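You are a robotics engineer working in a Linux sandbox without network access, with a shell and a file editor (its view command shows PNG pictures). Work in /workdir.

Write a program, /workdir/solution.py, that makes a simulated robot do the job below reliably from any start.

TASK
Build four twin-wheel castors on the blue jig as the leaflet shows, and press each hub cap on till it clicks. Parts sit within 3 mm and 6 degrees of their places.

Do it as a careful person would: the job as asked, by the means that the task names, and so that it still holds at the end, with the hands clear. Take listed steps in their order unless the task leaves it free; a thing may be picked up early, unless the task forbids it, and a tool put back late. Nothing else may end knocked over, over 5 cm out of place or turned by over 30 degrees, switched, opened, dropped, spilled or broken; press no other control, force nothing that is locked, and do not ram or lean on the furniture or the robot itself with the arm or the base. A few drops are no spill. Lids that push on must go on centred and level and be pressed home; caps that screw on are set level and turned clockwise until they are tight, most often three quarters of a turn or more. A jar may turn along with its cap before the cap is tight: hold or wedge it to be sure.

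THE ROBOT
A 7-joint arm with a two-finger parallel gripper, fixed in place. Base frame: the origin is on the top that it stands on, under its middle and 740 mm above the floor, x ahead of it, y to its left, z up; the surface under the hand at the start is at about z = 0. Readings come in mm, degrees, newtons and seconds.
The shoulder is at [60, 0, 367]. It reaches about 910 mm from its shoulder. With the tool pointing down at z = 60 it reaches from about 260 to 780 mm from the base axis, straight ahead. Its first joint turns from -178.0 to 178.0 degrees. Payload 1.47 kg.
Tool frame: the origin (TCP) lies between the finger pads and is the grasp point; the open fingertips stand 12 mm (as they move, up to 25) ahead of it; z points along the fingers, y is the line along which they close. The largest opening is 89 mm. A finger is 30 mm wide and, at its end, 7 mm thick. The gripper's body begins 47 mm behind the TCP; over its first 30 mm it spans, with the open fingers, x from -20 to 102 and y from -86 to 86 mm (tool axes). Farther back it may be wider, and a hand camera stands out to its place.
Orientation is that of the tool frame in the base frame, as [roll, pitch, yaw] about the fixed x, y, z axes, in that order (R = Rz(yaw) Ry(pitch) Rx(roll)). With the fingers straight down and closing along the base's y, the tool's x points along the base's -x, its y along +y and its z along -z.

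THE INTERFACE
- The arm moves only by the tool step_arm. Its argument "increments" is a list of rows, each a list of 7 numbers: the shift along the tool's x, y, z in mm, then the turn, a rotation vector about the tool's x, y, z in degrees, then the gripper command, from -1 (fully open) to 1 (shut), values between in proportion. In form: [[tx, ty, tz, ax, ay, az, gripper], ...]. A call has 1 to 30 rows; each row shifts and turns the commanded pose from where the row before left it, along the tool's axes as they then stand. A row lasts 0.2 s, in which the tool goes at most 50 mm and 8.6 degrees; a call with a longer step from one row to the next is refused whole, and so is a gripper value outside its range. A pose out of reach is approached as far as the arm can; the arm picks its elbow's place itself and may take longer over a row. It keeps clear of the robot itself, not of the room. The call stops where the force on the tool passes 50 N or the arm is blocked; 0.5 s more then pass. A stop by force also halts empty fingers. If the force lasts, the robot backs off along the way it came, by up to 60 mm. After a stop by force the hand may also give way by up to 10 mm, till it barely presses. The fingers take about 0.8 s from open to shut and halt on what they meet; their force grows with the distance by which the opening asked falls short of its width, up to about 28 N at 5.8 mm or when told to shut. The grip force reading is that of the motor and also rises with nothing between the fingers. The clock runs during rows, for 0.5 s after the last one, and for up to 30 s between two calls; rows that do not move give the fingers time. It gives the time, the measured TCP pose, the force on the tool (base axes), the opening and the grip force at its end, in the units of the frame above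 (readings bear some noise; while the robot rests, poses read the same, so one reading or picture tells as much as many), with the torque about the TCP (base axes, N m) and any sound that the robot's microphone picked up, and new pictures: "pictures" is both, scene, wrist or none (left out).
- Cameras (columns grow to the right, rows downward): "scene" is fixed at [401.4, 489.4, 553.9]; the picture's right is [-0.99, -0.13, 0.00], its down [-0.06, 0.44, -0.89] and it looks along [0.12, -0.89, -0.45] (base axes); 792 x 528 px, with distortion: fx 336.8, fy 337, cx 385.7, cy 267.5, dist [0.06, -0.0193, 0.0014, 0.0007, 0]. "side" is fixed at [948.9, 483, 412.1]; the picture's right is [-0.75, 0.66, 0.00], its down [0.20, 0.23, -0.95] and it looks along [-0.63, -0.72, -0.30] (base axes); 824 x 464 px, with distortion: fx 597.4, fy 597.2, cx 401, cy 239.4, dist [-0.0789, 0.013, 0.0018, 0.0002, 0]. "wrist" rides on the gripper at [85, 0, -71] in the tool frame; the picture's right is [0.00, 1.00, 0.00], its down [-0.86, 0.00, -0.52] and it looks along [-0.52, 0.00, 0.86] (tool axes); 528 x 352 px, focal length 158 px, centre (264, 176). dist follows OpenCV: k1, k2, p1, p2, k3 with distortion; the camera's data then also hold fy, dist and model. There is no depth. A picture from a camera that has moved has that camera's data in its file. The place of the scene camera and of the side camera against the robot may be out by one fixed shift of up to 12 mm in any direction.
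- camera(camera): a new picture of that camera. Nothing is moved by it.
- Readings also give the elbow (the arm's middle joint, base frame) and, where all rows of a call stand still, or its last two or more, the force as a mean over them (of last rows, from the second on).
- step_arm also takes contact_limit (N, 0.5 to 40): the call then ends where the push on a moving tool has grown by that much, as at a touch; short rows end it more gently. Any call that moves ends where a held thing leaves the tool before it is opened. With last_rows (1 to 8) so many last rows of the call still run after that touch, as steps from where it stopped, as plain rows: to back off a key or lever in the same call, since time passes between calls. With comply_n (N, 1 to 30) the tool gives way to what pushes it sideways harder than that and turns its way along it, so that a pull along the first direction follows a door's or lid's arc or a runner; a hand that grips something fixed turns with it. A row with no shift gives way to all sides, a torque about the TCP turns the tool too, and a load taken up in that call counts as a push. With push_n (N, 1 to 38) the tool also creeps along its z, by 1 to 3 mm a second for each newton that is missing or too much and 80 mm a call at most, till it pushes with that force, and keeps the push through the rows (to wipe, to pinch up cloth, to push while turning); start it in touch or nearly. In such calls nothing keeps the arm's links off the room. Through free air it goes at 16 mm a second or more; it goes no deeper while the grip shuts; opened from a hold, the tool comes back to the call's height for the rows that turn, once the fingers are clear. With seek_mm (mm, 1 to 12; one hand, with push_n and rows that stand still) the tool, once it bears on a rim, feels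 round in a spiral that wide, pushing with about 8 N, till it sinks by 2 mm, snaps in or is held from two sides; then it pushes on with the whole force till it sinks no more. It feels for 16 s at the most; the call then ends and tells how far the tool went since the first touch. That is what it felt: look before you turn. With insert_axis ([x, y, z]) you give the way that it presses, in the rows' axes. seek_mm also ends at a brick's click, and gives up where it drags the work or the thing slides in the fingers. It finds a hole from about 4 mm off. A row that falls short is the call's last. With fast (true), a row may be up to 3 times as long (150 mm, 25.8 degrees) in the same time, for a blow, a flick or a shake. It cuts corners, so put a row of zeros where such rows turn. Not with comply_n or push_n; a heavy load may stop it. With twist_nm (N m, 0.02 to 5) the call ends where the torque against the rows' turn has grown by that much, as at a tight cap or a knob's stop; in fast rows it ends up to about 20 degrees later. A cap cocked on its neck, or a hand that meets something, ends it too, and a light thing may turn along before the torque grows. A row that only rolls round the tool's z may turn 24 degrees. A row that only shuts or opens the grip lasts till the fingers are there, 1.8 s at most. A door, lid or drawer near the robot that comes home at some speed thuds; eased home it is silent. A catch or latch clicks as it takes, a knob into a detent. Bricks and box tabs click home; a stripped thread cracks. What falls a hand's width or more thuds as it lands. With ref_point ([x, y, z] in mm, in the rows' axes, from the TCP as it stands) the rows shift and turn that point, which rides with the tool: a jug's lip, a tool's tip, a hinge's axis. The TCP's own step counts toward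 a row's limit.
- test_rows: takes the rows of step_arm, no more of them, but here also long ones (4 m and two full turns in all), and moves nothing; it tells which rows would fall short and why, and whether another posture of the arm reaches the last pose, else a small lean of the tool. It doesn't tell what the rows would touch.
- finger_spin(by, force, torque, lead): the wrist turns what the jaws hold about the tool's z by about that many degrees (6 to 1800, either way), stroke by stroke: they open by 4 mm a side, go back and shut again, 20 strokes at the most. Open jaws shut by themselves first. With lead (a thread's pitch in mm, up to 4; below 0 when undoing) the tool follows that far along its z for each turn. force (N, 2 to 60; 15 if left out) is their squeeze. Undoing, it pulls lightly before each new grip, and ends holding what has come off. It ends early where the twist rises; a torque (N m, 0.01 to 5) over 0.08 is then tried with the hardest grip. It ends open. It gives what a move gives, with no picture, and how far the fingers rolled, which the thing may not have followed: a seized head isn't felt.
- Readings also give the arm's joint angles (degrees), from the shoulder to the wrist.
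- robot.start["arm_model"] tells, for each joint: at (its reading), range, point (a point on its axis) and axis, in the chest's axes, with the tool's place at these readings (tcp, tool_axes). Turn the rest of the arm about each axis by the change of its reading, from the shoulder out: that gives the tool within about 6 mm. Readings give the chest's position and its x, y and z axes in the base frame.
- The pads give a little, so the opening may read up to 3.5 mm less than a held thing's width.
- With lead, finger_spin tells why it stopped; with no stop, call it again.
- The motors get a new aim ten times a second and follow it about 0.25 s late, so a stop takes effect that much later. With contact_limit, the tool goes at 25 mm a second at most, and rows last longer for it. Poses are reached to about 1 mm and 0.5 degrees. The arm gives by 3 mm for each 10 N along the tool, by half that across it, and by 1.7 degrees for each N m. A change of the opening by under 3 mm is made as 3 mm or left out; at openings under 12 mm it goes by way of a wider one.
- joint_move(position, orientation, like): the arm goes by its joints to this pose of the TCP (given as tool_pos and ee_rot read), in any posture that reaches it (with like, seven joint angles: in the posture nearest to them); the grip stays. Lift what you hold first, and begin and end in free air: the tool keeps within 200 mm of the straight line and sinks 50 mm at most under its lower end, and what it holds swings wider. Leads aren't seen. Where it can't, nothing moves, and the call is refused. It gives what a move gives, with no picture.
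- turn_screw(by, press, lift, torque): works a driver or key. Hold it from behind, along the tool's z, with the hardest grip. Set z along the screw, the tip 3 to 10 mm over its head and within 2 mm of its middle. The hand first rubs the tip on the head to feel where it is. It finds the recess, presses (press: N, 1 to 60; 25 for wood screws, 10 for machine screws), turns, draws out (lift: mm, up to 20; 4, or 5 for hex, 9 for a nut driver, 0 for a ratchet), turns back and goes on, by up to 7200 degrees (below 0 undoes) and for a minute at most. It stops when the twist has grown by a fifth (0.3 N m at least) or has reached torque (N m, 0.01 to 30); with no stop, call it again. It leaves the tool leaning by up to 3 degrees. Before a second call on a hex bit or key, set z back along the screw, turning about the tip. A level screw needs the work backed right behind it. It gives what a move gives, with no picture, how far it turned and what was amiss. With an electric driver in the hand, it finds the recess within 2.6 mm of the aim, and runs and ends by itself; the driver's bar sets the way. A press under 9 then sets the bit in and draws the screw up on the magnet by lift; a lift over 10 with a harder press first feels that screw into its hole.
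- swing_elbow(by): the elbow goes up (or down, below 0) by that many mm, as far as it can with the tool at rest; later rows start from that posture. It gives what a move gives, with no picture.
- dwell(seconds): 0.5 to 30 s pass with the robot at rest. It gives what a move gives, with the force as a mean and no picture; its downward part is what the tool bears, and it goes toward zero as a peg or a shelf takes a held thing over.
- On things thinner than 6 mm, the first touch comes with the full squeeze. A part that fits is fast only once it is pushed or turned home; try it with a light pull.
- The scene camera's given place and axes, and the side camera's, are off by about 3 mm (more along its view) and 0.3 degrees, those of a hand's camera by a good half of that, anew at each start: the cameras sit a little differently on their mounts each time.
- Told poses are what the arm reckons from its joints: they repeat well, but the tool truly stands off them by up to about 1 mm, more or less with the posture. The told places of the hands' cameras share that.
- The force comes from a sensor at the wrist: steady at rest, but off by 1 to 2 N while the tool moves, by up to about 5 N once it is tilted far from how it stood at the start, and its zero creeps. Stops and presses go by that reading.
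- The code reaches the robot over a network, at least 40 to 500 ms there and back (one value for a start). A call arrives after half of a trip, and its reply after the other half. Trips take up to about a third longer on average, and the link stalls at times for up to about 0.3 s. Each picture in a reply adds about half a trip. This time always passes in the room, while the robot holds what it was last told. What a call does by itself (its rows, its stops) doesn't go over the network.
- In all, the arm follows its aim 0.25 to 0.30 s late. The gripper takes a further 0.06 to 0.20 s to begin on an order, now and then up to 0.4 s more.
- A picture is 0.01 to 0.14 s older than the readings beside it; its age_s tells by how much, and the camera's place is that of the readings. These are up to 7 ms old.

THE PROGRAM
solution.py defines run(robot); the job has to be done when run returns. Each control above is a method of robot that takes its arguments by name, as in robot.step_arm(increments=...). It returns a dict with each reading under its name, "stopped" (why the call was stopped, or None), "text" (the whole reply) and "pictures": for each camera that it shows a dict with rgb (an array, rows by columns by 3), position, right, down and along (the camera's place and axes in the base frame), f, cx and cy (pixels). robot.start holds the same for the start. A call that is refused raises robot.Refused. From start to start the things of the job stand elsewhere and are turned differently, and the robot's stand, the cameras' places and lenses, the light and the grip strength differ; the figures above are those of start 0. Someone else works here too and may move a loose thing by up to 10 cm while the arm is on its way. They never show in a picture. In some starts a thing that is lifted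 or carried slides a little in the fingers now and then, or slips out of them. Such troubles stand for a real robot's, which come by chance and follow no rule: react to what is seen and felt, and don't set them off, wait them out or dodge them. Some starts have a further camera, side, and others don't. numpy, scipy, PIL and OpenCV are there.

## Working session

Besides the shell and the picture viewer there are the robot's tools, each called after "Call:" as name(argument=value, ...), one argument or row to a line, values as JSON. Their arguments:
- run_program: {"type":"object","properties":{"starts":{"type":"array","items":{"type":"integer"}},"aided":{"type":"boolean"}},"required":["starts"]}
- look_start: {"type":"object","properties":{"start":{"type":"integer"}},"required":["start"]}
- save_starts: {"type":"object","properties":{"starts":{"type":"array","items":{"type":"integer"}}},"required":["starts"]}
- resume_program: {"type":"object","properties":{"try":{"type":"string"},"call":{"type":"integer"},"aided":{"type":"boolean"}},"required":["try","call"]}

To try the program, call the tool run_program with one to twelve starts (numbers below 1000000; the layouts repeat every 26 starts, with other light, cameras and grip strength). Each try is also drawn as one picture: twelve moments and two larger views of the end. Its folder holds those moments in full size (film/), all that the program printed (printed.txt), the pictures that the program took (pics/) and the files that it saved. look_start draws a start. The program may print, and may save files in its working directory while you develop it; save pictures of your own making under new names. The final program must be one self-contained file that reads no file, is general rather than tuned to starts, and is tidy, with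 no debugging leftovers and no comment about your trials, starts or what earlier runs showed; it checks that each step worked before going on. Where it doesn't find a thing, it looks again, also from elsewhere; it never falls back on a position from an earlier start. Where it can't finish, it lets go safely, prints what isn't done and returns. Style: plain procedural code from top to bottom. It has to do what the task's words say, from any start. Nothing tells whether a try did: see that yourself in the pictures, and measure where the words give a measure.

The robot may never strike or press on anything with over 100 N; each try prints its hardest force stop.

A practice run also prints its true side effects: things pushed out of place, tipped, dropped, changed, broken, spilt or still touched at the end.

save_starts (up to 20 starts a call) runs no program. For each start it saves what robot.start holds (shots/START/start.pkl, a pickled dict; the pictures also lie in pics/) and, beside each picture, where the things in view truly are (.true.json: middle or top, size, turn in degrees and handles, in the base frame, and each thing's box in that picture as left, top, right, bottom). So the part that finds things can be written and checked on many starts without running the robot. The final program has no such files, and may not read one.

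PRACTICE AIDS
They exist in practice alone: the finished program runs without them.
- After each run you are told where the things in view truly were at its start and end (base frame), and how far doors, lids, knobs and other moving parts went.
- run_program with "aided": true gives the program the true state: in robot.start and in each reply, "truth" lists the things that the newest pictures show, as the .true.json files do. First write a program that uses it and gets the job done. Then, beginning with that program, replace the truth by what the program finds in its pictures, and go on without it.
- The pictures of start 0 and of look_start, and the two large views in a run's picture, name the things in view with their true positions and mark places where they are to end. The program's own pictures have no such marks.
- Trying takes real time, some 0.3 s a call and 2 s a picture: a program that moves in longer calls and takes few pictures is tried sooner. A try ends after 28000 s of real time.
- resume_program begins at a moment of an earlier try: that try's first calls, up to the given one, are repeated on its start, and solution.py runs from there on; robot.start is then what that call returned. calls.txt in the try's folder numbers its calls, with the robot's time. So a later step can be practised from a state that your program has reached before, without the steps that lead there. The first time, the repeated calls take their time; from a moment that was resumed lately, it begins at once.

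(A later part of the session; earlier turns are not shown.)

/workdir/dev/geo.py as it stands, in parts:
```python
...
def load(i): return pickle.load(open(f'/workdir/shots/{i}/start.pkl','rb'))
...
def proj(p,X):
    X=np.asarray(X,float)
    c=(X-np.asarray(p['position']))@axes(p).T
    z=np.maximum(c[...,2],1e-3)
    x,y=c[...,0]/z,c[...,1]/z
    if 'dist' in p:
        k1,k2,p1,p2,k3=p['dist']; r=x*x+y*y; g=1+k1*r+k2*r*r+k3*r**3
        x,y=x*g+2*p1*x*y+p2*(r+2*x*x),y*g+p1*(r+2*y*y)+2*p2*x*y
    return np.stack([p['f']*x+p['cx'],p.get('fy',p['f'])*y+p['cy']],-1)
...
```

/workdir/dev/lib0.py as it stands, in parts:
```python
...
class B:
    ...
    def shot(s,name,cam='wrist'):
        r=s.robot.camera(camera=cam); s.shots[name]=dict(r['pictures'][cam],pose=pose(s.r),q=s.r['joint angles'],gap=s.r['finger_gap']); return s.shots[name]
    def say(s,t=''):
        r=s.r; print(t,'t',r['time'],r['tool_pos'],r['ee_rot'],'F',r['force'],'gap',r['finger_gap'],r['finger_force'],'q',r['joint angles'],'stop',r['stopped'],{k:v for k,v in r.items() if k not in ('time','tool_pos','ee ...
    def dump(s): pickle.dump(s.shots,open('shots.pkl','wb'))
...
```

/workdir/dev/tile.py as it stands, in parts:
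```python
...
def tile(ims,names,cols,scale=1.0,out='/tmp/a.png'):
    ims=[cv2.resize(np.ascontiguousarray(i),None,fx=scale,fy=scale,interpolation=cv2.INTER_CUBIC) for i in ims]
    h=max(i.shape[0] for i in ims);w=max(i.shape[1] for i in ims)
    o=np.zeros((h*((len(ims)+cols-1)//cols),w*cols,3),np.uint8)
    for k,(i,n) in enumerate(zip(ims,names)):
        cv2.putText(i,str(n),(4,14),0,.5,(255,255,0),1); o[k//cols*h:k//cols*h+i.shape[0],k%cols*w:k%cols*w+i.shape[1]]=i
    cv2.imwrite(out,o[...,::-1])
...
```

```bash
cd /workdir/dev; cat > p1_geometry.py <<'EOF'
"""Builds four twin-wheel castors on the blue jig: axle pins, wheels, bodies, wheels, hub caps.

Lengths are in mm and angles in degrees. A pose is a 4 x 4 matrix in the robot's base frame.
A part's own frame stands on the middle of its underside, with z along its bore.
The bench frame stands on the table under the jig's middle, with x toward the leaflet.
"""
import itertools

import cv2
import numpy as np
from scipy.spatial.transform import Rotation


# ---------------------------------------------------------------- geometry

def frame(shift=(0, 0, 0), turn=(0, 0, 0)):
    """Pose, or array of poses, from a position and a rotation vector."""
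    shift, turn = np.broadcast_arrays(np.asarray(shift, float), np.asarray(turn, float))
    pose = np.zeros(shift.shape[:-1] + (4, 4))
    matrix = Rotation.from_rotvec(np.radians(turn.reshape(-1, 3))).as_matrix()
    pose[..., :3, :3] = matrix.reshape(shift.shape[:-1] + (3, 3))
    pose[..., :3, 3] = shift
    pose[..., 3, 3] = 1
    return pose


def about(axis, angle):
    """Pose, or array of poses, turned about the x, y or z axis."""
    return frame(turn=np.multiply.outer(angle, np.eye(3)["xyz".index(axis)]))


def raised(pose, height):
    return frame((0, 0, height)) @ pose


def turn_of(pose):
    return np.degrees(Rotation.from_matrix(pose[..., :3, :3]).as_rotvec())


def tilt_of(pose):
    """Angle between the pose's z axis and straight up."""
    return np.degrees(np.arccos(np.clip(pose[..., 2, 2], -1, 1)))


def heading(vector):
    return np.degrees(np.arctan2(vector[..., 1], vector[..., 0]))


def wrapped(angle):
    return (angle + 180) % 360 - 180


def length(vectors):
    return np.sqrt(np.sum(np.square(vectors), axis=-1))


def unit(vectors):
    return vectors / np.maximum(length(vectors), 1e-9)[..., None]


def carried(pose, points):
    """Points of a pose's own frame in the outer frame."""
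    return np.asarray(points) @ np.swapaxes(pose[..., :3, :3], -1, -2) + pose[..., None, :3, 3]


def within(pose, points):
    """Points of the outer frame in a pose's own frame."""
    return (points - pose[:3, 3]) @ pose[:3, :3]


def grid(*axes):
    return np.array(list(itertools.product(*axes)), float)


def circle(radius, spacing):
    """Unit vectors round a level circle, about that far apart on it."""
    angles = np.linspace(0, 2 * np.pi, max(8, int(2 * np.pi * radius / spacing)), endpoint=False)
    return np.column_stack([np.cos(angles), np.sin(angles), 0 * angles])


def box(low, high, pose=np.eye(4)):
    low, high = np.minimum(low, high), np.maximum(low, high)
    return {"pose": pose @ frame((low + high) / 2), "half": (high - low) / 2, "round": False, "fillet": 0}


def drum(radius, bottom, top, pose=np.eye(4), fillet=0):
    return {"pose": pose @ frame((0, 0, (bottom + top) / 2)), "round": True, "fillet": fillet,
            "half": np.array([radius, radius, (top - bottom) / 2])}


def placed(solids, pose):
    return [dict(solid, pose=pose @ solid["pose"]) for solid in solids]


def skin(solids, spacing):
    """Points spread over the surfaces of solids."""
    found = []
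    for solid in solids:
        half = solid["half"]
        steps = [np.linspace(-h, h, int(np.ceil(2 * h / spacing)) + 1) for h in half]
        if solid["round"]:
            rim = circle(half[0], spacing) * half
            points = np.vstack([rim + (0, 0, z) for z in steps[2]] + [grid([0], [0], steps[2][[0, -1]])])
        else:
            points = grid(*steps)
            points = points[(np.abs(points) > half - 1e-6).any(axis=1)]
        found.append(carried(solid["pose"], points))
    return np.vstack(found)


def distance_to(solids, points, reach=60.0):
    """Distance of each point from the nearest solid, below 0 inside one and at most reach."""
    flat = points.reshape(-1, 3)
    nearest = np.full(len(flat), reach)
    low, high = flat.min(axis=0), flat.max(axis=0)
    for solid in solids:
        middle, span = solid["pose"][:3, 3], np.abs(solid["pose"][:3, :3]) @ solid["half"] + reach
        if (middle + span < low).any() or (middle - span > high).any():
            continue
        x, y, z = np.abs(within(solid["pose"], flat)).T
        sides = [np.hypot(x, y) - solid["half"][0]] if solid["round"] else [x - solid["half"][0], y - solid["half"][1]]
        beyond = np.array(sides + [z - solid["half"][2]])
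        outside = np.sqrt(np.square(np.maximum(beyond, 0)).sum(axis=0))
        nearest = np.minimum(nearest, outside + np.minimum(beyond.max(axis=0), 0))
    return nearest.reshape(points.shape[:-1])


def hidden_by(solids, eye, points):
    """Which points cannot be seen from the eye because a solid is in the way."""
    hidden = np.zeros(len(points), bool)
    if not len(points):
        return hidden
    middle = points.mean(axis=0)
    sight, size = eye - middle, length(points - middle).max()
    for solid in solids:
        offset = solid["pose"][:3, 3] - middle
        if length(offset - sight * np.clip(offset @ sight / (sight @ sight), 0, 1)) > size + length(solid["half"]):
            continue
        half = solid["half"] - 0.3 - 0.3 * solid["fillet"]
        start = within(solid["pose"], points)
        way = within(solid["pose"], eye) - start + 1e-9
        ends = np.sort([(-half - start) / way, (half - start) / way], axis=0)
        enter, leave = ends[0].max(axis=1), ends[1].min(axis=1)
        if solid["round"]:
            square = np.sum(way[:, :2] ** 2, axis=1)
            closest = -np.sum(start[:, :2] * way[:, :2], axis=1) / square
            miss = length(start[:, :2] + closest[:, None] * way[:, :2])
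            chord = np.sqrt(np.maximum(half[0] ** 2 - miss ** 2, 0) / square)
            enter, leave = np.maximum(enter, closest - chord), np.minimum(leave, closest + chord)
        hidden |= np.maximum(enter, 0) < np.minimum(leave, 1)
    return hidden


# ---------------------------------------------------------------- the kit and the robot

BOARD_TOP, JIG_TOP, POCKET_FLOOR = 9.0, 25.0, 21.0
BOARD_HALF, JIG_HALF = np.array([140.0, 370.0]), 90.0
POCKETS = grid((-46, 46), (-46, 46), [POCKET_FLOOR])
STEM_AXIS = frame((0, -15.5, 9), (0, 90, 0))
SHAPES = {
    "pin": [drum(12, 0, 4), drum(4, 4, 56), drum(2.3, 56, 60)],
    "wheel": [drum(25, 0, 15.5, fillet=3)],
    "body": [drum(22.3, 0, 18), drum(8, 0, 30, STEM_AXIS), drum(5.3, 30, 52, STEM_AXIS, fillet=2)],
    "cap": [drum(12, 0, 12, fillet=1)],
    "jig": [box((-JIG_HALF, -JIG_HALF, BOARD_TOP), (JIG_HALF, JIG_HALF, JIG_TOP))],
}
# Circles that show on the faces, as centre and radius.
MARKS = {
    "pin": [],
    "wheel": [((0, 0, z), radius) for z in (0, 15.5) for radius in (5.5, 12, 19)],
    "body": [((0, 0, z), 5.5) for z in (0, 18)],
    "cap": [((0, 0, 12), 11)],
    "jig": [((x, y, JIG_TOP), 12.7) for x, y, _ in POCKETS],
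}
TABLE = box((-3000, -3000, -100), (3000, 3000, 0))
BOARD = box((*-BOARD_HALF, 0), (*BOARD_HALF, BOARD_TOP))
LEAFLET = box((0, -290, 0), (150, 290, 305), frame((157, 0, 0), (0, 32, 0)))
WALL = box((420, -3000, 0), (600, 3000, 2000))

BASE_AXIS = np.array([60.0, 0.0])
STAND = [box((-135, -130, 68), (135, 210, 100)), drum(110, 0, 70), drum(63, 100, 430, frame((*BASE_AXIS, 0))),
         drum(45, 100, 1200, frame((-105, 170, 0)))]
FULL_OPENING = 88.8
FINGER_HALF_WIDTH = 15.5
PALM = [box((-21, -51, -80), (29, 51, -47)), box((-37, -51, -150), (37, 51, -80)),
        box((-58, -18, -116), (-30, 18, -77)), drum(42, -200, -150)]
CAMERA_MOUNT = frame((85, 0, -71), (0, -31, 0))
CAMERA_BODY = [box((-13, -14, -25), (13, 14, 0), CAMERA_MOUNT), box((-70, -6, -19), (-13, 6, -10), CAMERA_MOUNT)]
DOWN = about("x", 180)


def tip_depth(opening):
    """How far the fingertips stand ahead of the TCP; they swing on 55 mm links."""
    return np.sqrt(55 ** 2 - (opening / 2 - 9) ** 2) - 30


def fingers(opening):
    inner, tip = opening / 2, tip_depth(opening)
    steps = [(7, tip - 12, tip), (14, tip - 30, tip - 12), (20, tip - 48, tip - 30)]
    return [box((-FINGER_HALF_WIDTH, side * inner, top), (FINGER_HALF_WIDTH, side * (inner + thick), end))
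            for side in (-1, 1) for thick, top, end in steps]


def knuckles(opening):
    inner, tip = opening / 2, tip_depth(opening)
    return [solid for side in (-1, 1) for solid in (
        box((-16, side * (inner + 3), tip - 70), (16, side * (inner + 27), tip - 44)),
        box((-8, side * (inner + 20), -80), (8, side * min(inner + 52, 88), tip - 56)))]


# What the program knows at the moment.
world = {}
EOF
cat > p2_motion.py <<'EOF'


# ---------------------------------------------------------------- where the arm can go

def arm_at(angles):
    """Tool poses, joint points and joint axes for rows of joint angles."""
    model = world["arm"]
    link = np.tile(frame(world["chest"]), (len(angles), 1, 1))
    points, axes = [], []
    for point, axis, change in zip(model["point"], model["axis"], (angles - model["at"]).T):
        points.append(link[:, :3, :3] @ point + link[:, :3, 3])
        axes.append(link[:, :3, :3] @ axis)
        joint = frame(turn=np.outer(change, unit(axis)))
        joint[:, :3, 3] = point - joint[:, :3, :3] @ point
        link = link @ joint
    tool = frame(model["tcp"])
    tool[:3, :3] = model["tool_axes"].T
    return link @ tool, np.stack(points, axis=1), np.stack(axes, axis=1)


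def polar(poses):
    """Tool poses as bearing from the base axis, radius, height, twist against the bearing and lean."""
    offset = poses[..., :2, 3] - BASE_AXIS
    bearing = heading(offset)
    upright = about("z", -bearing) @ poses @ DOWN
    twist = np.degrees(np.arctan2(upright[..., 1, 0] - upright[..., 0, 1], upright[..., 0, 0] + upright[..., 1, 1]))
    lean = turn_of(upright @ about("z", -twist))
    return np.stack([bearing, length(offset), poses[..., 2, 3], twist, lean[..., 0], lean[..., 1]], axis=-1)


def from_polar(values):
    bearing, radius, height, twist, lean_x, lean_y = np.moveaxis(values, -1, 0)
    zero = 0 * radius
    leaning = frame(np.stack([radius, zero, height], axis=-1), np.stack([lean_x, lean_y, zero], axis=-1))
    return frame((*BASE_AXIS, 0)) @ about("z", bearing) @ leaning @ about("z", twist) @ DOWN


def postures(poses):
    """Elbow-up joint angles for tool poses, and whether each lies well inside the joints' ranges."""
    values = polar(poses)
    angles = np.tile([0.0, 10, 0, 135, 0, 30, 0], (len(poses), 1))
    angles[:, 0], angles[:, 6] = values[:, 0], -values[:, 3]
    low, high = world["arm"]["range"].T + [(5, 5, 5, 35, 10, 10, 10), (-5, -5, -5, -4, -10, -10, -10)]
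    ease = np.array([1, 1, 0.1, 1, 1, 1, 1])
    for _ in range(25):
        tool, points, axes = arm_at(angles)
        error = np.hstack([(poses - tool)[:, :3, 3] / 300, np.radians(turn_of(poses @ np.linalg.inv(tool)))])
        if length(error).max() < 1e-3:
            break
        effect = np.dstack([np.cross(axes, tool[:, None, :3, 3] - points) / 300, axes]) * ease[:, None]
        pull = np.linalg.solve(effect.transpose(0, 2, 1) @ effect + 2e-4 * np.eye(6), error[..., None])
        step = np.degrees(effect @ pull)[..., 0] * ease
        angles = np.clip(angles + step * 25 / np.maximum(np.abs(step).max(axis=1, keepdims=True), 25), low, high)
    return angles, (length(error) < 3e-3) & (np.abs(angles[:, 2]) < 25)


def furniture():
    return [TABLE] + placed([BOARD, LEAFLET, WALL] + SHAPES["jig"], world["bench"]) if "bench" in world else [TABLE]


def obstacles(but=None):
    parts = world["loose"] + sum(world["stacks"], [])
    return STAND + furniture() + [solid for part in parts if part is not but
                                  for solid in placed(SHAPES[part["kind"]], part["pose"])]


def reachable(poses):
    """Which tool poses the arm takes with its wrist, forearm and elbow clear of the room."""
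    angles, good = postures(poses)
    points = arm_at(angles)[1]
    elbow, wrist, flange = points[:, 3], points[:, 5], points[:, 6]
    links = np.stack([elbow, (elbow + wrist) / 2, wrist, flange + (flange - poses[:, :3, 3]) / 2], axis=1)
    return good & (distance_to(furniture() + STAND[:1] + STAND[3:], links, 90.0).min(axis=1) > 62)


def room_for_hand(poses, opening, solids, reach=20.0):
    """Least distance of the hand from the solids at each tool pose; its bulky parts count as 4 mm wider."""
    fine = skin(fingers(opening), 8)
    coarse = skin(PALM + CAMERA_BODY + knuckles(opening), 14)
    return np.minimum(distance_to(solids, carried(poses, fine), reach).min(axis=-1),
                      distance_to(solids, carried(poses, coarse), reach + 4).min(axis=-1) - 4)


def room_for_load(poses, solids, reach=20.0):
    held = world["held"]
    if held is None:
        return np.full(len(poses), reach)
    points = carried(held["pose"], skin(SHAPES[held["kind"]], 6))
    return distance_to(solids, carried(poses, points), reach).min(axis=-1)


def line(start, end, shift=40.0, turn=8.0):
    """Poses along the straight way from one pose to another, no step being longer than asked."""
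    way, spin = (end - start)[:3, 3], turn_of(np.linalg.inv(start) @ end)
    count = int(np.ceil(max(length(way) / shift, length(spin) / turn, 1e-3)))
    share = np.arange(1, count + 1) / count
    return frame(np.outer(share, way)) @ start @ frame(turn=np.outer(share, spin))


def arc(start, end, shift=40.0, turn=8.0):
    """Poses along a way round the base axis on which the last joint never passes its end."""
    first, last = polar(start), polar(end)
    values = first + np.outer(np.linspace(0, 1, 201), last - first)
    values[:, 1] = 1 / np.linspace(1 / first[1], 1 / last[1], 201)
    poses = from_polar(values)
    steps = np.linalg.inv(poses[:-1]) @ poses[1:]
    spent = np.cumsum(np.maximum(length(steps[:, :3, 3]) / shift, length(turn_of(steps)) / turn) + 1e-9)
    marks = np.linspace(0, spent[-1], int(np.ceil(spent[-1])) + 1)[1:]
    return poses[1:][np.minimum(np.searchsorted(spent, marks), 199)]


def gate(pose, height, radii):
    """The pose lifted to a height and brought within a range of radii from the base axis."""
    offset = pose[:2, 3] - BASE_AXIS
    shift = unit(offset) * (np.clip(length(offset), *radii) - length(offset))
    return frame((*shift, max(0, height - pose[2, 3]))) @ pose


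def route(start, end, opening):
    """Legs of the lowest clear way between two tool poses: up, across and down. None if there is none."""
    solids = obstacles()
    lowest = min(start[2, 3], end[2, 3])
    for rise, radii in itertools.product((0, 30, 60, 100, 150, 220), ((0, 2000), (270, 660), (340, 580))):
        first, last = gate(start, lowest + rise, radii), gate(end, lowest + rise, radii)
        legs = [(line, start, first, 2.5), (arc, first, last, 12), (line, last, end, 2.5)]
        for way, begin, finish, margin in (legs[1], legs[0], legs[2]):
            poses = way(begin, finish, 12.0, 5.0)
            if min(room_for_hand(poses, opening, solids).min(), room_for_load(poses, solids).min()) < margin:
                break
        else:
            legs = [way(begin, finish) for way, begin, finish, _ in legs if length(finish - begin).max() > 1e-3]
            if reachable(np.concatenate([[end]] + legs)).all():
                return legs
    return None


# ---------------------------------------------------------------- moving

def take_reply(reply):
    """Notes the readings of a call that may have moved the arm."""
    world["reply"] = reply
    world["tool"] = frame(reply["tool_pos"], Rotation.from_euler("xyz", np.radians(reply["ee_rot"])).as_rotvec(True))
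    world["heard"] += str(reply.get("heard", ""))


def follow(poses, **options):
    """Sends the tool through poses. Returns False if a touch that was asked for ended the move."""
    grip = float(np.clip(1 - 2 * world["opening"] / FULL_OPENING, -1, 1))
    for first in range(0, len(poses), 30):
        chain = np.array([world["aim"], *poses[first:first + 30]])
        steps = np.linalg.inv(chain[:-1]) @ chain[1:]
        rows = [[*step[:3, 3].tolist(), *turn_of(step).tolist(), grip] for step in steps]
        take_reply(world["robot"].step_arm(increments=rows, **options))
        stopped, tool = world["reply"]["stopped"], world["tool"]
        short = "would fall short" in world["reply"] or length((tool - chain[-1])[:3, 3]) > 16
        if stopped or short:
            world["aim"] = tool
            if "contact_limit" in options and "as much as was asked" in str(stopped):
                return False
            raise RuntimeError(f"the arm stopped early ({stopped or 'short of its aim'})")
        world["aim"] = chain[-1]
        if length(np.subtract(world["reply"]["force"], world["rest_force"])) < 1.5:
            error = np.linalg.inv(chain[-1]) @ tool
            world["aim"] = chain[-1] @ frame(0.3 * error[:3, 3], 0.3 * turn_of(error))
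    return True


def move(end, shift=40.0, **options):
    return follow(line(world["aim"], end, shift, shift / 5), **options)


def set_opening(opening):
    world["opening"] = opening
    follow([world["aim"]] * 2)


def take_posture(pose):
    """Goes by the joints to a pose in free air, in the elbow-up posture that the planning assumes."""
    turn = Rotation.from_matrix(pose[:3, :3]).as_euler("xyz", degrees=True)
    take_reply(world["robot"].joint_move(position=pose[:3, 3].tolist(), orientation=turn.tolist(),
                                         like=postures(pose[None])[0][0].tolist()))
    world["aim"] = world["tool"]


def travel(end):
    """Takes the hand and what it holds to a pose by a clear way."""
    legs = route(world["aim"], end, world["reply"]["finger_gap"])
    if legs is None:
        raise RuntimeError("no clear way")
    if legs:
        follow(np.concatenate([[*leg, leg[-1]] for leg in legs]))
    world["rest_force"] = np.array(world["reply"]["force"])
EOF
cat > p3_vision.py <<'EOF'


# ---------------------------------------------------------------- pictures

def make_view(picture):
    """A picture with its camera's pose and a field that tells the direction and strength of its edges."""
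    pose = frame(picture["position"])
    left, _, right = np.linalg.svd(np.array([picture["right"], picture["down"], picture["along"]], float).T)
    pose[:3, :3] = left @ right
    image = picture["rgb"].astype(np.float32)
    light = np.log(cv2.GaussianBlur(image, (0, 0), 0.6) + 15)
    across, down = cv2.Scharr(light, -1, 1, 0) / 32, cv2.Scharr(light, -1, 0, 1) / 32
    power = (across ** 2 + down ** 2).sum(axis=2)
    field = np.dstack([(across ** 2 - down ** 2).sum(axis=2), 2 * (across * down).sum(axis=2)])
    return {"pose": pose, "image": image, "field": field / (power + 0.05 ** 2)[..., None], "hand": [],
            "focal": np.array([picture["f"], picture.get("fy", picture["f"])]),
            "centre": np.array([picture["cx"], picture["cy"]]), "dist": picture.get("dist", np.zeros(5))}


def look():
    """A view from the hand's camera, with its mount corrected and the hand's own parts noted."""
    view = make_view(world["robot"].camera(camera="wrist")["pictures"]["wrist"])
    view["pose"] = view["pose"] @ world["camera_fix"]
    opening = world["reply"]["finger_gap"]
    view["hand"] = placed(PALM + fingers(opening) + knuckles(opening), world["tool"])
    return view


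def project(view, points):
    local = within(view["pose"], points)
    x, y = np.moveaxis(local[..., :2] / np.maximum(local[..., 2:], 1e-3), -1, 0)
    if np.any(view["dist"]):
        k1, k2, p1, p2, k3 = view["dist"]
        r = np.minimum(x * x + y * y, 3)
        gain = 1 + r * (k1 + r * (k2 + r * k3))
        x, y = x * gain + 2 * p1 * x * y + p2 * (r + 2 * x * x), y * gain + 2 * p2 * x * y + p1 * (r + 2 * y * y)
    return np.stack([x, y], axis=-1) * view["focal"] + view["centre"] - 0.5


def in_picture(view, pixels, border=3):
    return ((pixels > border) & (pixels < np.array(view["image"].shape[1::-1]) - 1 - border)).all(axis=-1)


def sample(image, pixels):
    pixels = np.clip(pixels, -10, 5000).astype(np.float32)
    flat = pixels.reshape(-1, pixels.shape[-2], 2)
    return cv2.remap(image, flat, None, cv2.INTER_LINEAR).reshape(pixels.shape[:-1] + image.shape[2:])


def outline(kind, eye):
    """Points and directions of the edges that a shape shows to an eye, all in the shape's own frame."""
    points, tangents, up = [], [], np.array([0.0, 0, 1])
    for solid in SHAPES[kind]:
        half, fillet, spot = solid["half"], solid["fillet"], within(solid["pose"], eye)
        edges = []
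        if solid["round"]:
            outward = circle(half[0], 3)
            along = np.cross(up, outward)
            for end in (-1, 1):
                core = outward * (half[0] - fillet) + end * up * (half[2] - fillet)
                normal = unit(np.cross(along, spot - core))
                normal *= np.sign(np.sum(normal * outward, axis=1))[:, None]
                keep = (end * normal[:, 2] > 0) | (fillet == 0)
                edges.append(((core + fillet * normal)[keep], along[keep]))
            opening = np.degrees(np.arccos(half[0] / max(length(spot[:2]), half[0])))
            heights = np.arange(fillet + 1.5 - half[2], half[2] - fillet, 3) if opening else np.zeros(0)
            for angle in np.radians(heading(spot) + np.array([-opening, opening])):
                side = half * (np.cos(angle), np.sin(angle), 0) + np.outer(heights, up)
                edges.append((side, np.broadcast_to(up, side.shape)))
        else:
            for turn in about("z", np.arange(0, 360, 90))[:, :3, :3]:
                rim = grid(np.arange(4 - half[0], half[0], 6), [half[1]], [half[2]])
                edges.append((rim @ turn.T, np.broadcast_to(turn[:, 0], rim.shape)))
        for edge, along in edges:
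            points.append(carried(solid["pose"], edge))
            tangents.append(along @ solid["pose"][:3, :3].T)
    for centre, radius in MARKS[kind]:
        outward = circle(radius, 3)
        points.append(outward * radius + centre)
        tangents.append(np.cross(up, outward))
    points, tangents = np.vstack(points), np.vstack(tangents)
    seen = ~hidden_by(SHAPES[kind], eye, points)
    return points[seen], tangents[seen]


def expected_edges(kind, pose, view, blockers):
    """The edges of a shape that a view should show: points, their pixels and the pixels' normals."""
    eye = view["pose"][:3, 3]
    points, tangents = outline(kind, within(pose, eye))
    points, tangents = carried(pose, points), tangents @ pose[:3, :3].T
    pixels = project(view, points)
    normals = unit(project(view, points + 0.2 * tangents) - pixels)[:, ::-1] * (1, -1)
    seen = in_picture(view, pixels) & ~hidden_by(view["hand"] + blockers, eye, points)
    return points[seen], pixels[seen], normals[seen]


def match(kind, pose, views, blockers, shifts=np.zeros((1, 3))):
    """How well the views' edges agree with a shape, from about 0 to 1, at each of some shifts of its pose."""
    total, count = np.zeros(len(shifts)), 0
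    for view in views:
        points, _, normals = expected_edges(kind, pose, view, blockers)
        if len(points):
            field = sample(view["field"], project(view, points + shifts[:, None]))
            double = np.column_stack([normals[:, 0] ** 2 - normals[:, 1] ** 2, 2 * normals[:, 0] * normals[:, 1]])
            total += np.sum(field * double, axis=(1, 2))
            count += len(points)
    return total / (count + 8)


def edge_misses(kind, pose, view, blockers, reach):
    """For each expected edge point: how it moves its pixel, how far off the picture's edge lies, a weight."""
    points, pixels, normals = expected_edges(kind, pose, view, blockers)
    if not len(points):
        return points, points, np.zeros(0), np.zeros(0)
    offsets = np.arange(-reach, reach + 0.01, 0.25)
    sideways = normals[:, None, ::-1] * (1, -1)
    probes = pixels[:, None] + np.arange(-reach - 0.75, reach + 0.76, 0.25)[:, None] * normals[:, None]
    colours = sum(sample(view["image"], probes + side * sideways) for side in (-1, 0, 1)) / 3
    contrast = length(colours[:, 6:] - colours[:, :-6])
    peak = (contrast >= np.roll(contrast, 1, axis=1)) & (contrast >= np.roll(contrast, -1, axis=1))
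    peak[:, [0, -1]] = False
    merit = peak * contrast * np.exp(-0.5 * (1.5 * offsets / reach) ** 2)
    best, rows = np.clip(merit.argmax(axis=1), 1, len(offsets) - 2), np.arange(len(points))
    before, top, after = (contrast[rows, best + step] for step in (-1, 0, 1))
    miss = offsets[best] + 0.25 * np.clip((after - before) / np.maximum(4 * top - 2 * (before + after), 1e-6), -1, 1)
    strength = (top / (colours.mean(axis=(1, 2)) + 15)) ** 2
    weight = peak.any(axis=1) * strength / (strength + 0.15 ** 2) / (1 + (3 * miss / reach) ** 2)
    lever = np.stack([np.sum((project(view, points + 0.1 * axis) - pixels) * normals, axis=1) / 0.1
                      for axis in np.eye(3)], axis=1)
    return points, lever, miss, weight


def effect_of_nudge(pivot, points, lever):
    """How shifts and turns along the pivot's axes move edge pixels."""
    return np.hstack([lever @ pivot[:3, :3], np.radians(np.cross(points - pivot[:3, 3], lever) @ pivot[:3, :3])])


def refine(kind, pose, views, blockers, spread, axes=np.eye(4), reaches=(3, 2.5, 2, 1.5, 1.5, 1.5)):
    """Fits a shape's pose to the views' edges; spread tells how far it may shift and turn along the axes."""
    pivot = axes.copy()
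    pivot[:3, 3] = carried(pose, SHAPES[kind][0]["pose"][:3, 3])[0]
    rest, change = np.linalg.inv(pivot) @ pose, np.zeros(6)
    stiffness = 1 / np.square(np.maximum(spread, 1e-4))
    for reach in reaches:
        normal, pull = np.diag(stiffness), -stiffness * change
        for view in views:
            points, lever, miss, weight = edge_misses(kind, pose, view, blockers, reach)
            effect = effect_of_nudge(pivot @ frame(change[:3]), points, lever)
            normal, pull = normal + (effect.T * weight) @ effect, pull + (effect.T * weight) @ miss
        change = change + np.linalg.solve(normal, pull)
        pose = pivot @ frame(change[:3], change[3:]) @ rest
    return pose


def best_match(kind, poses, views, blockers, shifts):
    """Score and pose of the best of some poses, each tried at all the shifts."""
    scores = np.array([match(kind, pose, views, blockers, shifts) for pose in poses])
    which, shift = np.unravel_index(scores.argmax(), scores.shape)
    return scores.max(), frame(shifts[shift]) @ poses[which]


def level_shifts(reach, step):
    steps = np.arange(-int(reach / step), int(reach / step) + 1) * step
    return grid(steps, steps, [0])


def viewpoint(target, distance, twists=range(-150, 151, 30)):
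    """Tool pose from which the hand's camera sees a point well, from about that far; None if there is none."""
    twist, pitch, angle = grid(twists, (-30, -15, 0, 15, 30, 45), (5, 20, 35)).T
    bearing = heading(target[:2] - BASE_AXIS)
    poses = about("z", bearing + twist) @ DOWN @ about("y", pitch)
    sight = (poses @ about("y", -angle))[:, :3, 2]
    eyes = target - distance * sight
    poses[:, :3, 3] = eyes - poses[:, :3, :3] @ CAMERA_MOUNT[:3, 3]
    change = np.abs(polar(poses)[:, 3] - polar(world["aim"])[3])
    cost = np.abs(pitch - angle) + 0.3 * np.abs(pitch) + 0.3 * angle + 0.1 * change
    good = reachable(poses) & (room_for_hand(poses, FULL_OPENING, obstacles()) > 15)
    for index in np.argsort(cost):
        if good[index] and not hidden_by(STAND + furniture()[1:3], eyes[index], target[None] + (0, 0, 1))[0]:
            return poses[index]
    return None


# ---------------------------------------------------------------- finding the jig

def rough_bench(views):
    """The bench frame from where the views show a blue square amid a wooden board, or None."""
    step, size = 5, 400
    spots = np.dstack([*np.meshgrid(*[(np.arange(size) - size / 2) * step] * 2), np.full((size, size), 17.0)])
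    votes, seen = np.zeros((size, size, 2), np.float32), np.zeros((size, size, 1), np.float32)
    for view in views:
        pixels = project(view, spots)
        visible = in_picture(view, pixels) & (length(spots[..., :2]) < 900)
        red, green, blue = np.moveaxis(np.log(sample(view["image"], pixels) + 10), -1, 0)
        if visible.any():
            warmth = red - blue - np.median((red - blue)[visible])
            teal = green - blue - np.median((green - blue)[visible]) > -0.1
            votes += np.dstack([(warmth < -0.35) & ~teal, (warmth > 0.25) & (warmth < 1.0)]) * visible[..., None]
            seen += visible[..., None]
    votes /= np.maximum(seen, 1)
    best, bench = 0.12, None
    for yaw in range(0, 180, 3):
        turned = cv2.warpAffine(votes, cv2.getRotationMatrix2D((size / 2, size / 2), yaw, 1), (size, size))
        blue = cv2.blur(turned[..., 0], (int(2 * JIG_HALF / step) + 1,) * 2)
        score = blue * cv2.blur(turned[..., 1], tuple(int(2 * half / step) + 1 for half in BOARD_HALF))
        if score.max() > best:
            best, bench = score.max(), about("z", yaw) @ frame((*spots.reshape(-1, 3)[score.argmax(), :2], 0))
    if bench is not None and bench[:2, 0] @ (bench[:2, 3] - BASE_AXIS) < 0:
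        bench = bench @ about("z", 180)
    return bench


def calibrate(views):
    """Fits the jig's place together with the small error in the mount of the hand's camera."""
    stiffness = 1 / np.square([20, 20, 1e-4, 1e-4, 1e-4, 5, 2, 2, 2, 0.2, 0.2, 0.2])
    told, change, bench = [view["pose"] for view in views], np.zeros(12), world["bench"]
    for reach in (4, 4, 3, 2, 2, 1.5, 1.5):
        normal, pull = np.diag(stiffness), -stiffness * change
        for view in views:
            points, lever, miss, weight = edge_misses("jig", world["bench"], view, STAND, reach)
            effect = np.hstack([effect_of_nudge(bench, points, lever), -effect_of_nudge(view["pose"], points, lever)])
            normal, pull = normal + 0.1 * (effect.T * weight) @ effect, pull + 0.1 * (effect.T * weight) @ miss
        change = change + np.linalg.solve(normal, pull)
        world["bench"], world["camera_fix"] = bench @ frame(change[:3], change[3:6]), frame(change[6:9], change[9:])
        for view, pose in zip(views, told):
            view["pose"] = pose @ world["camera_fix"]


def find_jig():
    """Locates the jig and calibrates the hand's camera on it. Returns the views that were taken."""
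    views = [make_view(picture) for picture in world["robot"].start["pictures"].values()]
    move(gate(world["aim"], 360, (330, 420)))
    for bearing in (None, 0, -50, 50, -100, 100):
        if bearing is not None:
            take_posture(from_polar(np.array([bearing, 380, 360, 0, 0, 0])))
            views.append(look())
        bench = rough_bench(views)
        if bench is None:
            continue
        world["bench"], middle = bench, bench[:3, 3] + (0, 0, JIG_TOP)
        take_posture(from_polar(np.array([heading(middle[:2] - BASE_AXIS), 380, 360, 0, 0, 0])))
        close = []
        for twists in ((-120, -90, -60), (-30, 0, 30), (60, 90, 120)):
            travel(viewpoint(middle, 240, twists))
            close.append(look())
        turned = bench @ about("z", np.arange(-6, 6.1, 1))
        _, world["bench"] = best_match("jig", turned, close, STAND, level_shifts(30, 2))
        calibrate(close)
        if match("jig", world["bench"], close, STAND)[0] > 0.45:
            return close
        del world["bench"]
        views += close
    raise RuntimeError("the jig was not found")


def survey_views():
    """Views from above of the board and the table round it."""
    views = []
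    for along, across in ((-360, 30), (-330, -170), (-110, -170), (-130, 30), (130, 30), (110, -170), (330, -170), (360, 30)):
        target = carried(world["bench"], (across, along, BOARD_TOP))[0]
        pose = viewpoint(gate(frame(target), 0, (150, 720))[:3, 3], 240)
        if pose is not None:
            travel(pose)
            views.append(look())
    return views


def begin(robot):
    start = robot.start
    world.clear()
    world.update(robot=robot, arm={key: np.array(value) for key, value in start["arm_model"].items()},
                 chest=start["chest position"], camera_fix=np.eye(4), opening=FULL_OPENING, held=None, heard="",
                 loose=[], stacks=[[] for _ in POCKETS], rest_force=np.zeros(3))
    take_reply(start)
    world["aim"] = world["tool"]
EOF
cat > mk.sh <<'EOF'
#!/bin/sh
cd /workdir/dev; cat p[0-9]_*.py > castor.py
EOF
chmod +x mk.sh; ./mk.sh
cat > t_rough.py <<'EOF'
from castor import *
import geo,time
class R: pass
for i in range(26):
    r=R(); r.start=geo.load(i); begin(r); t=time.time()
    out=[]
    for cams in (('scene','wrist','side'),('scene','wrist'),('scene',)):
        b=rough_bench([make_view(r.start['pictures'][c]) for c in cams]); out.append(None if b is None else (*b[:2,3].round().astype(int).tolist(),int(round(heading(b[:3,0])))))
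    print(i,out,round(time.time()-t,1),end=' | ' if i%2==0 else '\n')
EOF
python3 t_rough.py
```

```text
0 [(375, -260, -90), (374, -266, -87), (375, -250, -90)] 0.4 | 1 [(456, 67, -45), (460, 71, -45), (453, 71, -45)] 0.4
2 [(380, -270, -90), (380, -275, -90), (380, -275, -90)] 0.4 | 3 [(285, 165, 0), (275, 165, 0), (270, 165, 0)] 0.4
4 [(275, 170, 0), (275, 175, 0), (275, 175, 0)] 0.4 | 5 [(280, 170, 0), (280, 170, 0), (275, 170, 0)] 0.4
6 [(275, -30, 0), (280, -25, 0), (280, -20, 0)] 0.4 | 7 [(318, -85, -45), (322, -81, -45), (322, -81, -45)] 0.4
8 [(370, -285, -90), (375, -285, -90), (375, -285, -90)] 0.4 | 9 [(275, -125, 0), (275, -125, 0), (270, -120, 0)] 0.4
10 [(456, 67, -45), (456, 60, -45), (449, 60, -45)] 0.4 | 11 [(453, 64, -45), (449, 60, -45), (450, 52, -42)] 0.4
12 [(280, 170, 0), (275, 175, 0), (270, 185, 0)] 0.4 | 13 [(280, -335, 0), (275, -330, 0), (270, -325, 0)] 0.4
14 [(425, -275, -90), (425, -285, -90), (430, -280, -90)] 0.4 | 15 [(280, 165, 0), (280, 160, 0), (275, 165, 0)] 0.4
16 [(375, -275, -90), (375, -280, -90), (375, -280, -90)] 0.4 | 17 [(280, -35, 0), (280, -35, 0), (280, -35, 0)] 0.4
18 [(270, -330, 0), (280, -330, 0), (270, -340, 0)] 0.3 | 19 [(280, 165, 0), (275, 170, 0), (275, 170, 0)] 0.4
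20 [(375, -280, -90), (370, -280, -90), (370, -280, -90)] 0.4 | 21 [(280, 155, 0), (280, 155, 0), (270, 145, 0)] 0.3
22 [(275, 175, 0), (275, 175, 0), (275, 175, 0)] 0.3 | 23 [(456, 60, -45), (456, 60, -45), (456, 60, -45)] 0.4
24 [(282, 165, 3), (275, 170, 0), (281, 175, 3)] 0.4 | 25 [(275, 170, 0), (275, 175, 0), (270, 180, 0)] 0.4
```

```bash
cd /workdir; ls; ls dev runs; cat dev/p1_geometry.py
```

```text
dev
pics
runs
shots
solution.py
start0
dev:
__pycache__
castor.py
geo.py
kin0.py
lib0.py
mk.sh
p1_geometry.py
p2_motion.py
p3_vision.py
t_rough.py
tile.py

runs:
003_start17
004_start3
005_start5
006_start5
007_start18
008_start3
009_start3
"""Builds four twin-wheel castors on the blue jig: axle pins, wheels, bodies, wheels, hub caps.

Lengths are in mm and angles in degrees. A pose is a 4 x 4 matrix in the robot's base frame.
A part's own frame stands on the middle of its underside, with z along its bore.
The bench frame stands on the table under the jig's middle, with x toward the leaflet.
"""
import itertools

import cv2
import numpy as np
from scipy.spatial.transform import Rotation


# ---------------------------------------------------------------- geometry

def frame(shift=(0, 0, 0), turn=(0, 0, 0)):
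    """Pose, or array of poses, from a position and a rotation vector."""
    shift, turn = np.broadcast_arrays(np.asarray(shift, float), np.asarray(turn, float))
    pose = np.zeros(shift.shape[:-1] + (4, 4))
    matrix = Rotation.from_rotvec(np.radians(turn.reshape(-1, 3))).as_matrix()
    pose[..., :3, :3] = matrix.reshape(shift.shape[:-1] + (3, 3))
    pose[..., :3, 3] = shift
    pose[..., 3, 3] = 1
    return pose


def about(axis, angle):
    """Pose, or array of poses, turned about the x, y or z axis."""
    return frame(turn=np.multiply.outer(angle, np.eye(3)["xyz".index(axis)]))


def raised(pose, height):
    return frame((0, 0, height)) @ pose


def turn_of(pose):
    return np.degrees(Rotation.from_matrix(pose[..., :3, :3]).as_rotvec())


def tilt_of(pose):
    """Angle between the pose's z axis and straight up."""
    return np.degrees(np.arccos(np.clip(pose[..., 2, 2], -1, 1)))


def heading(vector):
    return np.degrees(np.arctan2(vector[..., 1], vector[..., 0]))


def wrapped(angle):
    return (angle + 180) % 360 - 180


def length(vectors):
    return np.sqrt(np.sum(np.square(vectors), axis=-1))


def unit(vectors):
    return vectors / np.maximum(length(vectors), 1e-9)[..., None]


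def carried(pose, points):
    """Points of a pose's own frame in the outer frame."""
    return np.asarray(points) @ np.swapaxes(pose[..., :3, :3], -1, -2) + pose[..., None, :3, 3]


def within(pose, points):
    """Points of the outer frame in a pose's own frame."""
    return (points - pose[:3, 3]) @ pose[:3, :3]


def grid(*axes):
    return np.array(list(itertools.product(*axes)), float)


def circle(radius, spacing):
    """Unit vectors round a level circle, about that far apart on it."""
    angles = np.linspace(0, 2 * np.pi, max(8, int(2 * np.pi * radius / spacing)), endpoint=False)
    return np.column_stack([np.cos(angles), np.sin(angles), 0 * angles])


def box(low, high, pose=np.eye(4)):
    low, high = np.minimum(low, high), np.maximum(low, high)
    return {"pose": pose @ frame((low + high) / 2), "half": (high - low) / 2, "round": False, "fillet": 0}


def drum(radius, bottom, top, pose=np.eye(4), fillet=0):
    return {"pose": pose @ frame((0, 0, (bottom + top) / 2)), "round": True, "fillet": fillet,
            "half": np.array([radius, radius, (top - bottom) / 2])}


def placed(solids, pose):
    return [dict(solid, pose=pose @ solid["pose"]) for solid in solids]


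def skin(solids, spacing):
    """Points spread over the surfaces of solids."""
    found = []
    for solid in solids:
        half = solid["half"]
        steps = [np.linspace(-h, h, int(np.ceil(2 * h / spacing)) + 1) for h in half]
        if solid["round"]:
            rim = circle(half[0], spacing) * half
            points = np.vstack([rim + (0, 0, z) for z in steps[2]] + [grid([0], [0], steps[2][[0, -1]])])
        else:
            points = grid(*steps)
            points = points[(np.abs(points) > half - 1e-6).any(axis=1)]
        found.append(carried(solid["pose"], points))
    return np.vstack(found)


def distance_to(solids, points, reach=60.0):
    """Distance of each point from the nearest solid, below 0 inside one and at most reach."""
    flat = points.reshape(-1, 3)
    nearest = np.full(len(flat), reach)
    low, high = flat.min(axis=0), flat.max(axis=0)
    for solid in solids:
        middle, span = solid["pose"][:3, 3], np.abs(solid["pose"][:3, :3]) @ solid["half"] + reach
        if (middle + span < low).any() or (middle - span > high).any():
            continue
        x, y, z = np.abs(within(solid["pose"], flat)).T
        sides = [np.hypot(x, y) - solid["half"][0]] if solid["round"] else [x - solid["half"][0], y - solid["half"][1]]
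        beyond = np.array(sides + [z - solid["half"][2]])
        outside = np.sqrt(np.square(np.maximum(beyond, 0)).sum(axis=0))
        nearest = np.minimum(nearest, outside + np.minimum(beyond.max(axis=0), 0))
    return nearest.reshape(points.shape[:-1])


def hidden_by(solids, eye, points):
    """Which points cannot be seen from the eye because a solid is in the way."""
    hidden = np.zeros(len(points), bool)
    if not len(points):
        return hidden
    middle = points.mean(axis=0)
    sight, size = eye - middle, length(points - middle).max()
    for solid in solids:
        offset = solid["pose"][:3, 3] - middle
        if length(offset - sight * np.clip(offset @ sight / (sight @ sight), 0, 1)) > size + length(solid["half"]):
            continue
        half = solid["half"] - 0.3 - 0.3 * solid["fillet"]
        start = within(solid["pose"], points)
        way = within(solid["pose"], eye) - start + 1e-9
        ends = np.sort([(-half - start) / way, (half - start) / way], axis=0)
        enter, leave = ends[0].max(axis=1), ends[1].min(axis=1)
        if solid["round"]:
            square = np.sum(way[:, :2] ** 2, axis=1)
            closest = -np.sum(start[:, :2] * way[:, :2], axis=1) / square
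            miss = length(start[:, :2] + closest[:, None] * way[:, :2])
            chord = np.sqrt(np.maximum(half[0] ** 2 - miss ** 2, 0) / square)
            enter, leave = np.maximum(enter, closest - chord), np.minimum(leave, closest + chord)
        hidden |= np.maximum(enter, 0) < np.minimum(leave, 1)
    return hidden


# ---------------------------------------------------------------- the kit and the robot

BOARD_TOP, JIG_TOP, POCKET_FLOOR = 9.0, 25.0, 21.0
BOARD_HALF, JIG_HALF = np.array([140.0, 370.0]), 90.0
POCKETS = grid((-46, 46), (-46, 46), [POCKET_FLOOR])
STEM_AXIS = frame((0, -15.5, 9), (0, 90, 0))
SHAPES = {
    "pin": [drum(12, 0, 4), drum(4, 4, 56), drum(2.3, 56, 60)],
    "wheel": [drum(25, 0, 15.5, fillet=3)],
    "body": [drum(22.3, 0, 18), drum(8, 0, 30, STEM_AXIS), drum(5.3, 30, 52, STEM_AXIS, fillet=2)],
    "cap": [drum(12, 0, 12, fillet=1)],
    "jig": [box((-JIG_HALF, -JIG_HALF, BOARD_TOP), (JIG_HALF, JIG_HALF, JIG_TOP))],
}
# Circles that show on the faces, as centre and radius.
MARKS = {
    "pin": [],
    "wheel": [((0, 0, z), radius) for z in (0, 15.5) for radius in (5.5, 12, 19)],
    "body": [((0, 0, z), 5.5) for z in (0, 18)],
    "cap": [((0, 0, 12), 11)],
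    "jig": [((x, y, JIG_TOP), 12.7) for x, y, _ in POCKETS],
}
TABLE = box((-3000, -3000, -100), (3000, 3000, 0))
BOARD = box((*-BOARD_HALF, 0), (*BOARD_HALF, BOARD_TOP))
LEAFLET = box((0, -290, 0), (150, 290, 305), frame((157, 0, 0), (0, 32, 0)))
WALL = box((420, -3000, 0), (600, 3000, 2000))

BASE_AXIS = np.array([60.0, 0.0])
STAND = [box((-135, -130, 68), (135, 210, 100)), drum(110, 0, 70), drum(63, 100, 430, frame((*BASE_AXIS, 0))),
         drum(45, 100, 1200, frame((-105, 170, 0)))]
FULL_OPENING = 88.8
FINGER_HALF_WIDTH = 15.5
PALM = [box((-21, -51, -80), (29, 51, -47)), box((-37, -51, -150), (37, 51, -80)),
        box((-58, -18, -116), (-30, 18, -77)), drum(42, -200, -150)]
CAMERA_MOUNT = frame((85, 0, -71), (0, -31, 0))
CAMERA_BODY = [box((-13, -14, -25), (13, 14, 0), CAMERA_MOUNT), box((-70, -6, -19), (-13, 6, -10), CAMERA_MOUNT)]
DOWN = about("x", 180)


def tip_depth(opening):
    """How far the fingertips stand ahead of the TCP; they swing on 55 mm links."""
    return np.sqrt(55 ** 2 - (opening / 2 - 9) ** 2) - 30


def fingers(opening):
    inner, tip = opening / 2, tip_depth(opening)
    steps = [(7, tip - 12, tip), (14, tip - 30, tip - 12), (20, tip - 48, tip - 30)]
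    return [box((-FINGER_HALF_WIDTH, side * inner, top), (FINGER_HALF_WIDTH, side * (inner + thick), end))
            for side in (-1, 1) for thick, top, end in steps]


def knuckles(opening):
    inner, tip = opening / 2, tip_depth(opening)
    return [solid for side in (-1, 1) for solid in (
        box((-16, side * (inner + 3), tip - 70), (16, side * (inner + 27), tip - 44)),
        box((-8, side * (inner + 20), -80), (8, side * min(inner + 52, 88), tip - 56)))]


# What the program knows at the moment.
world = {}
```

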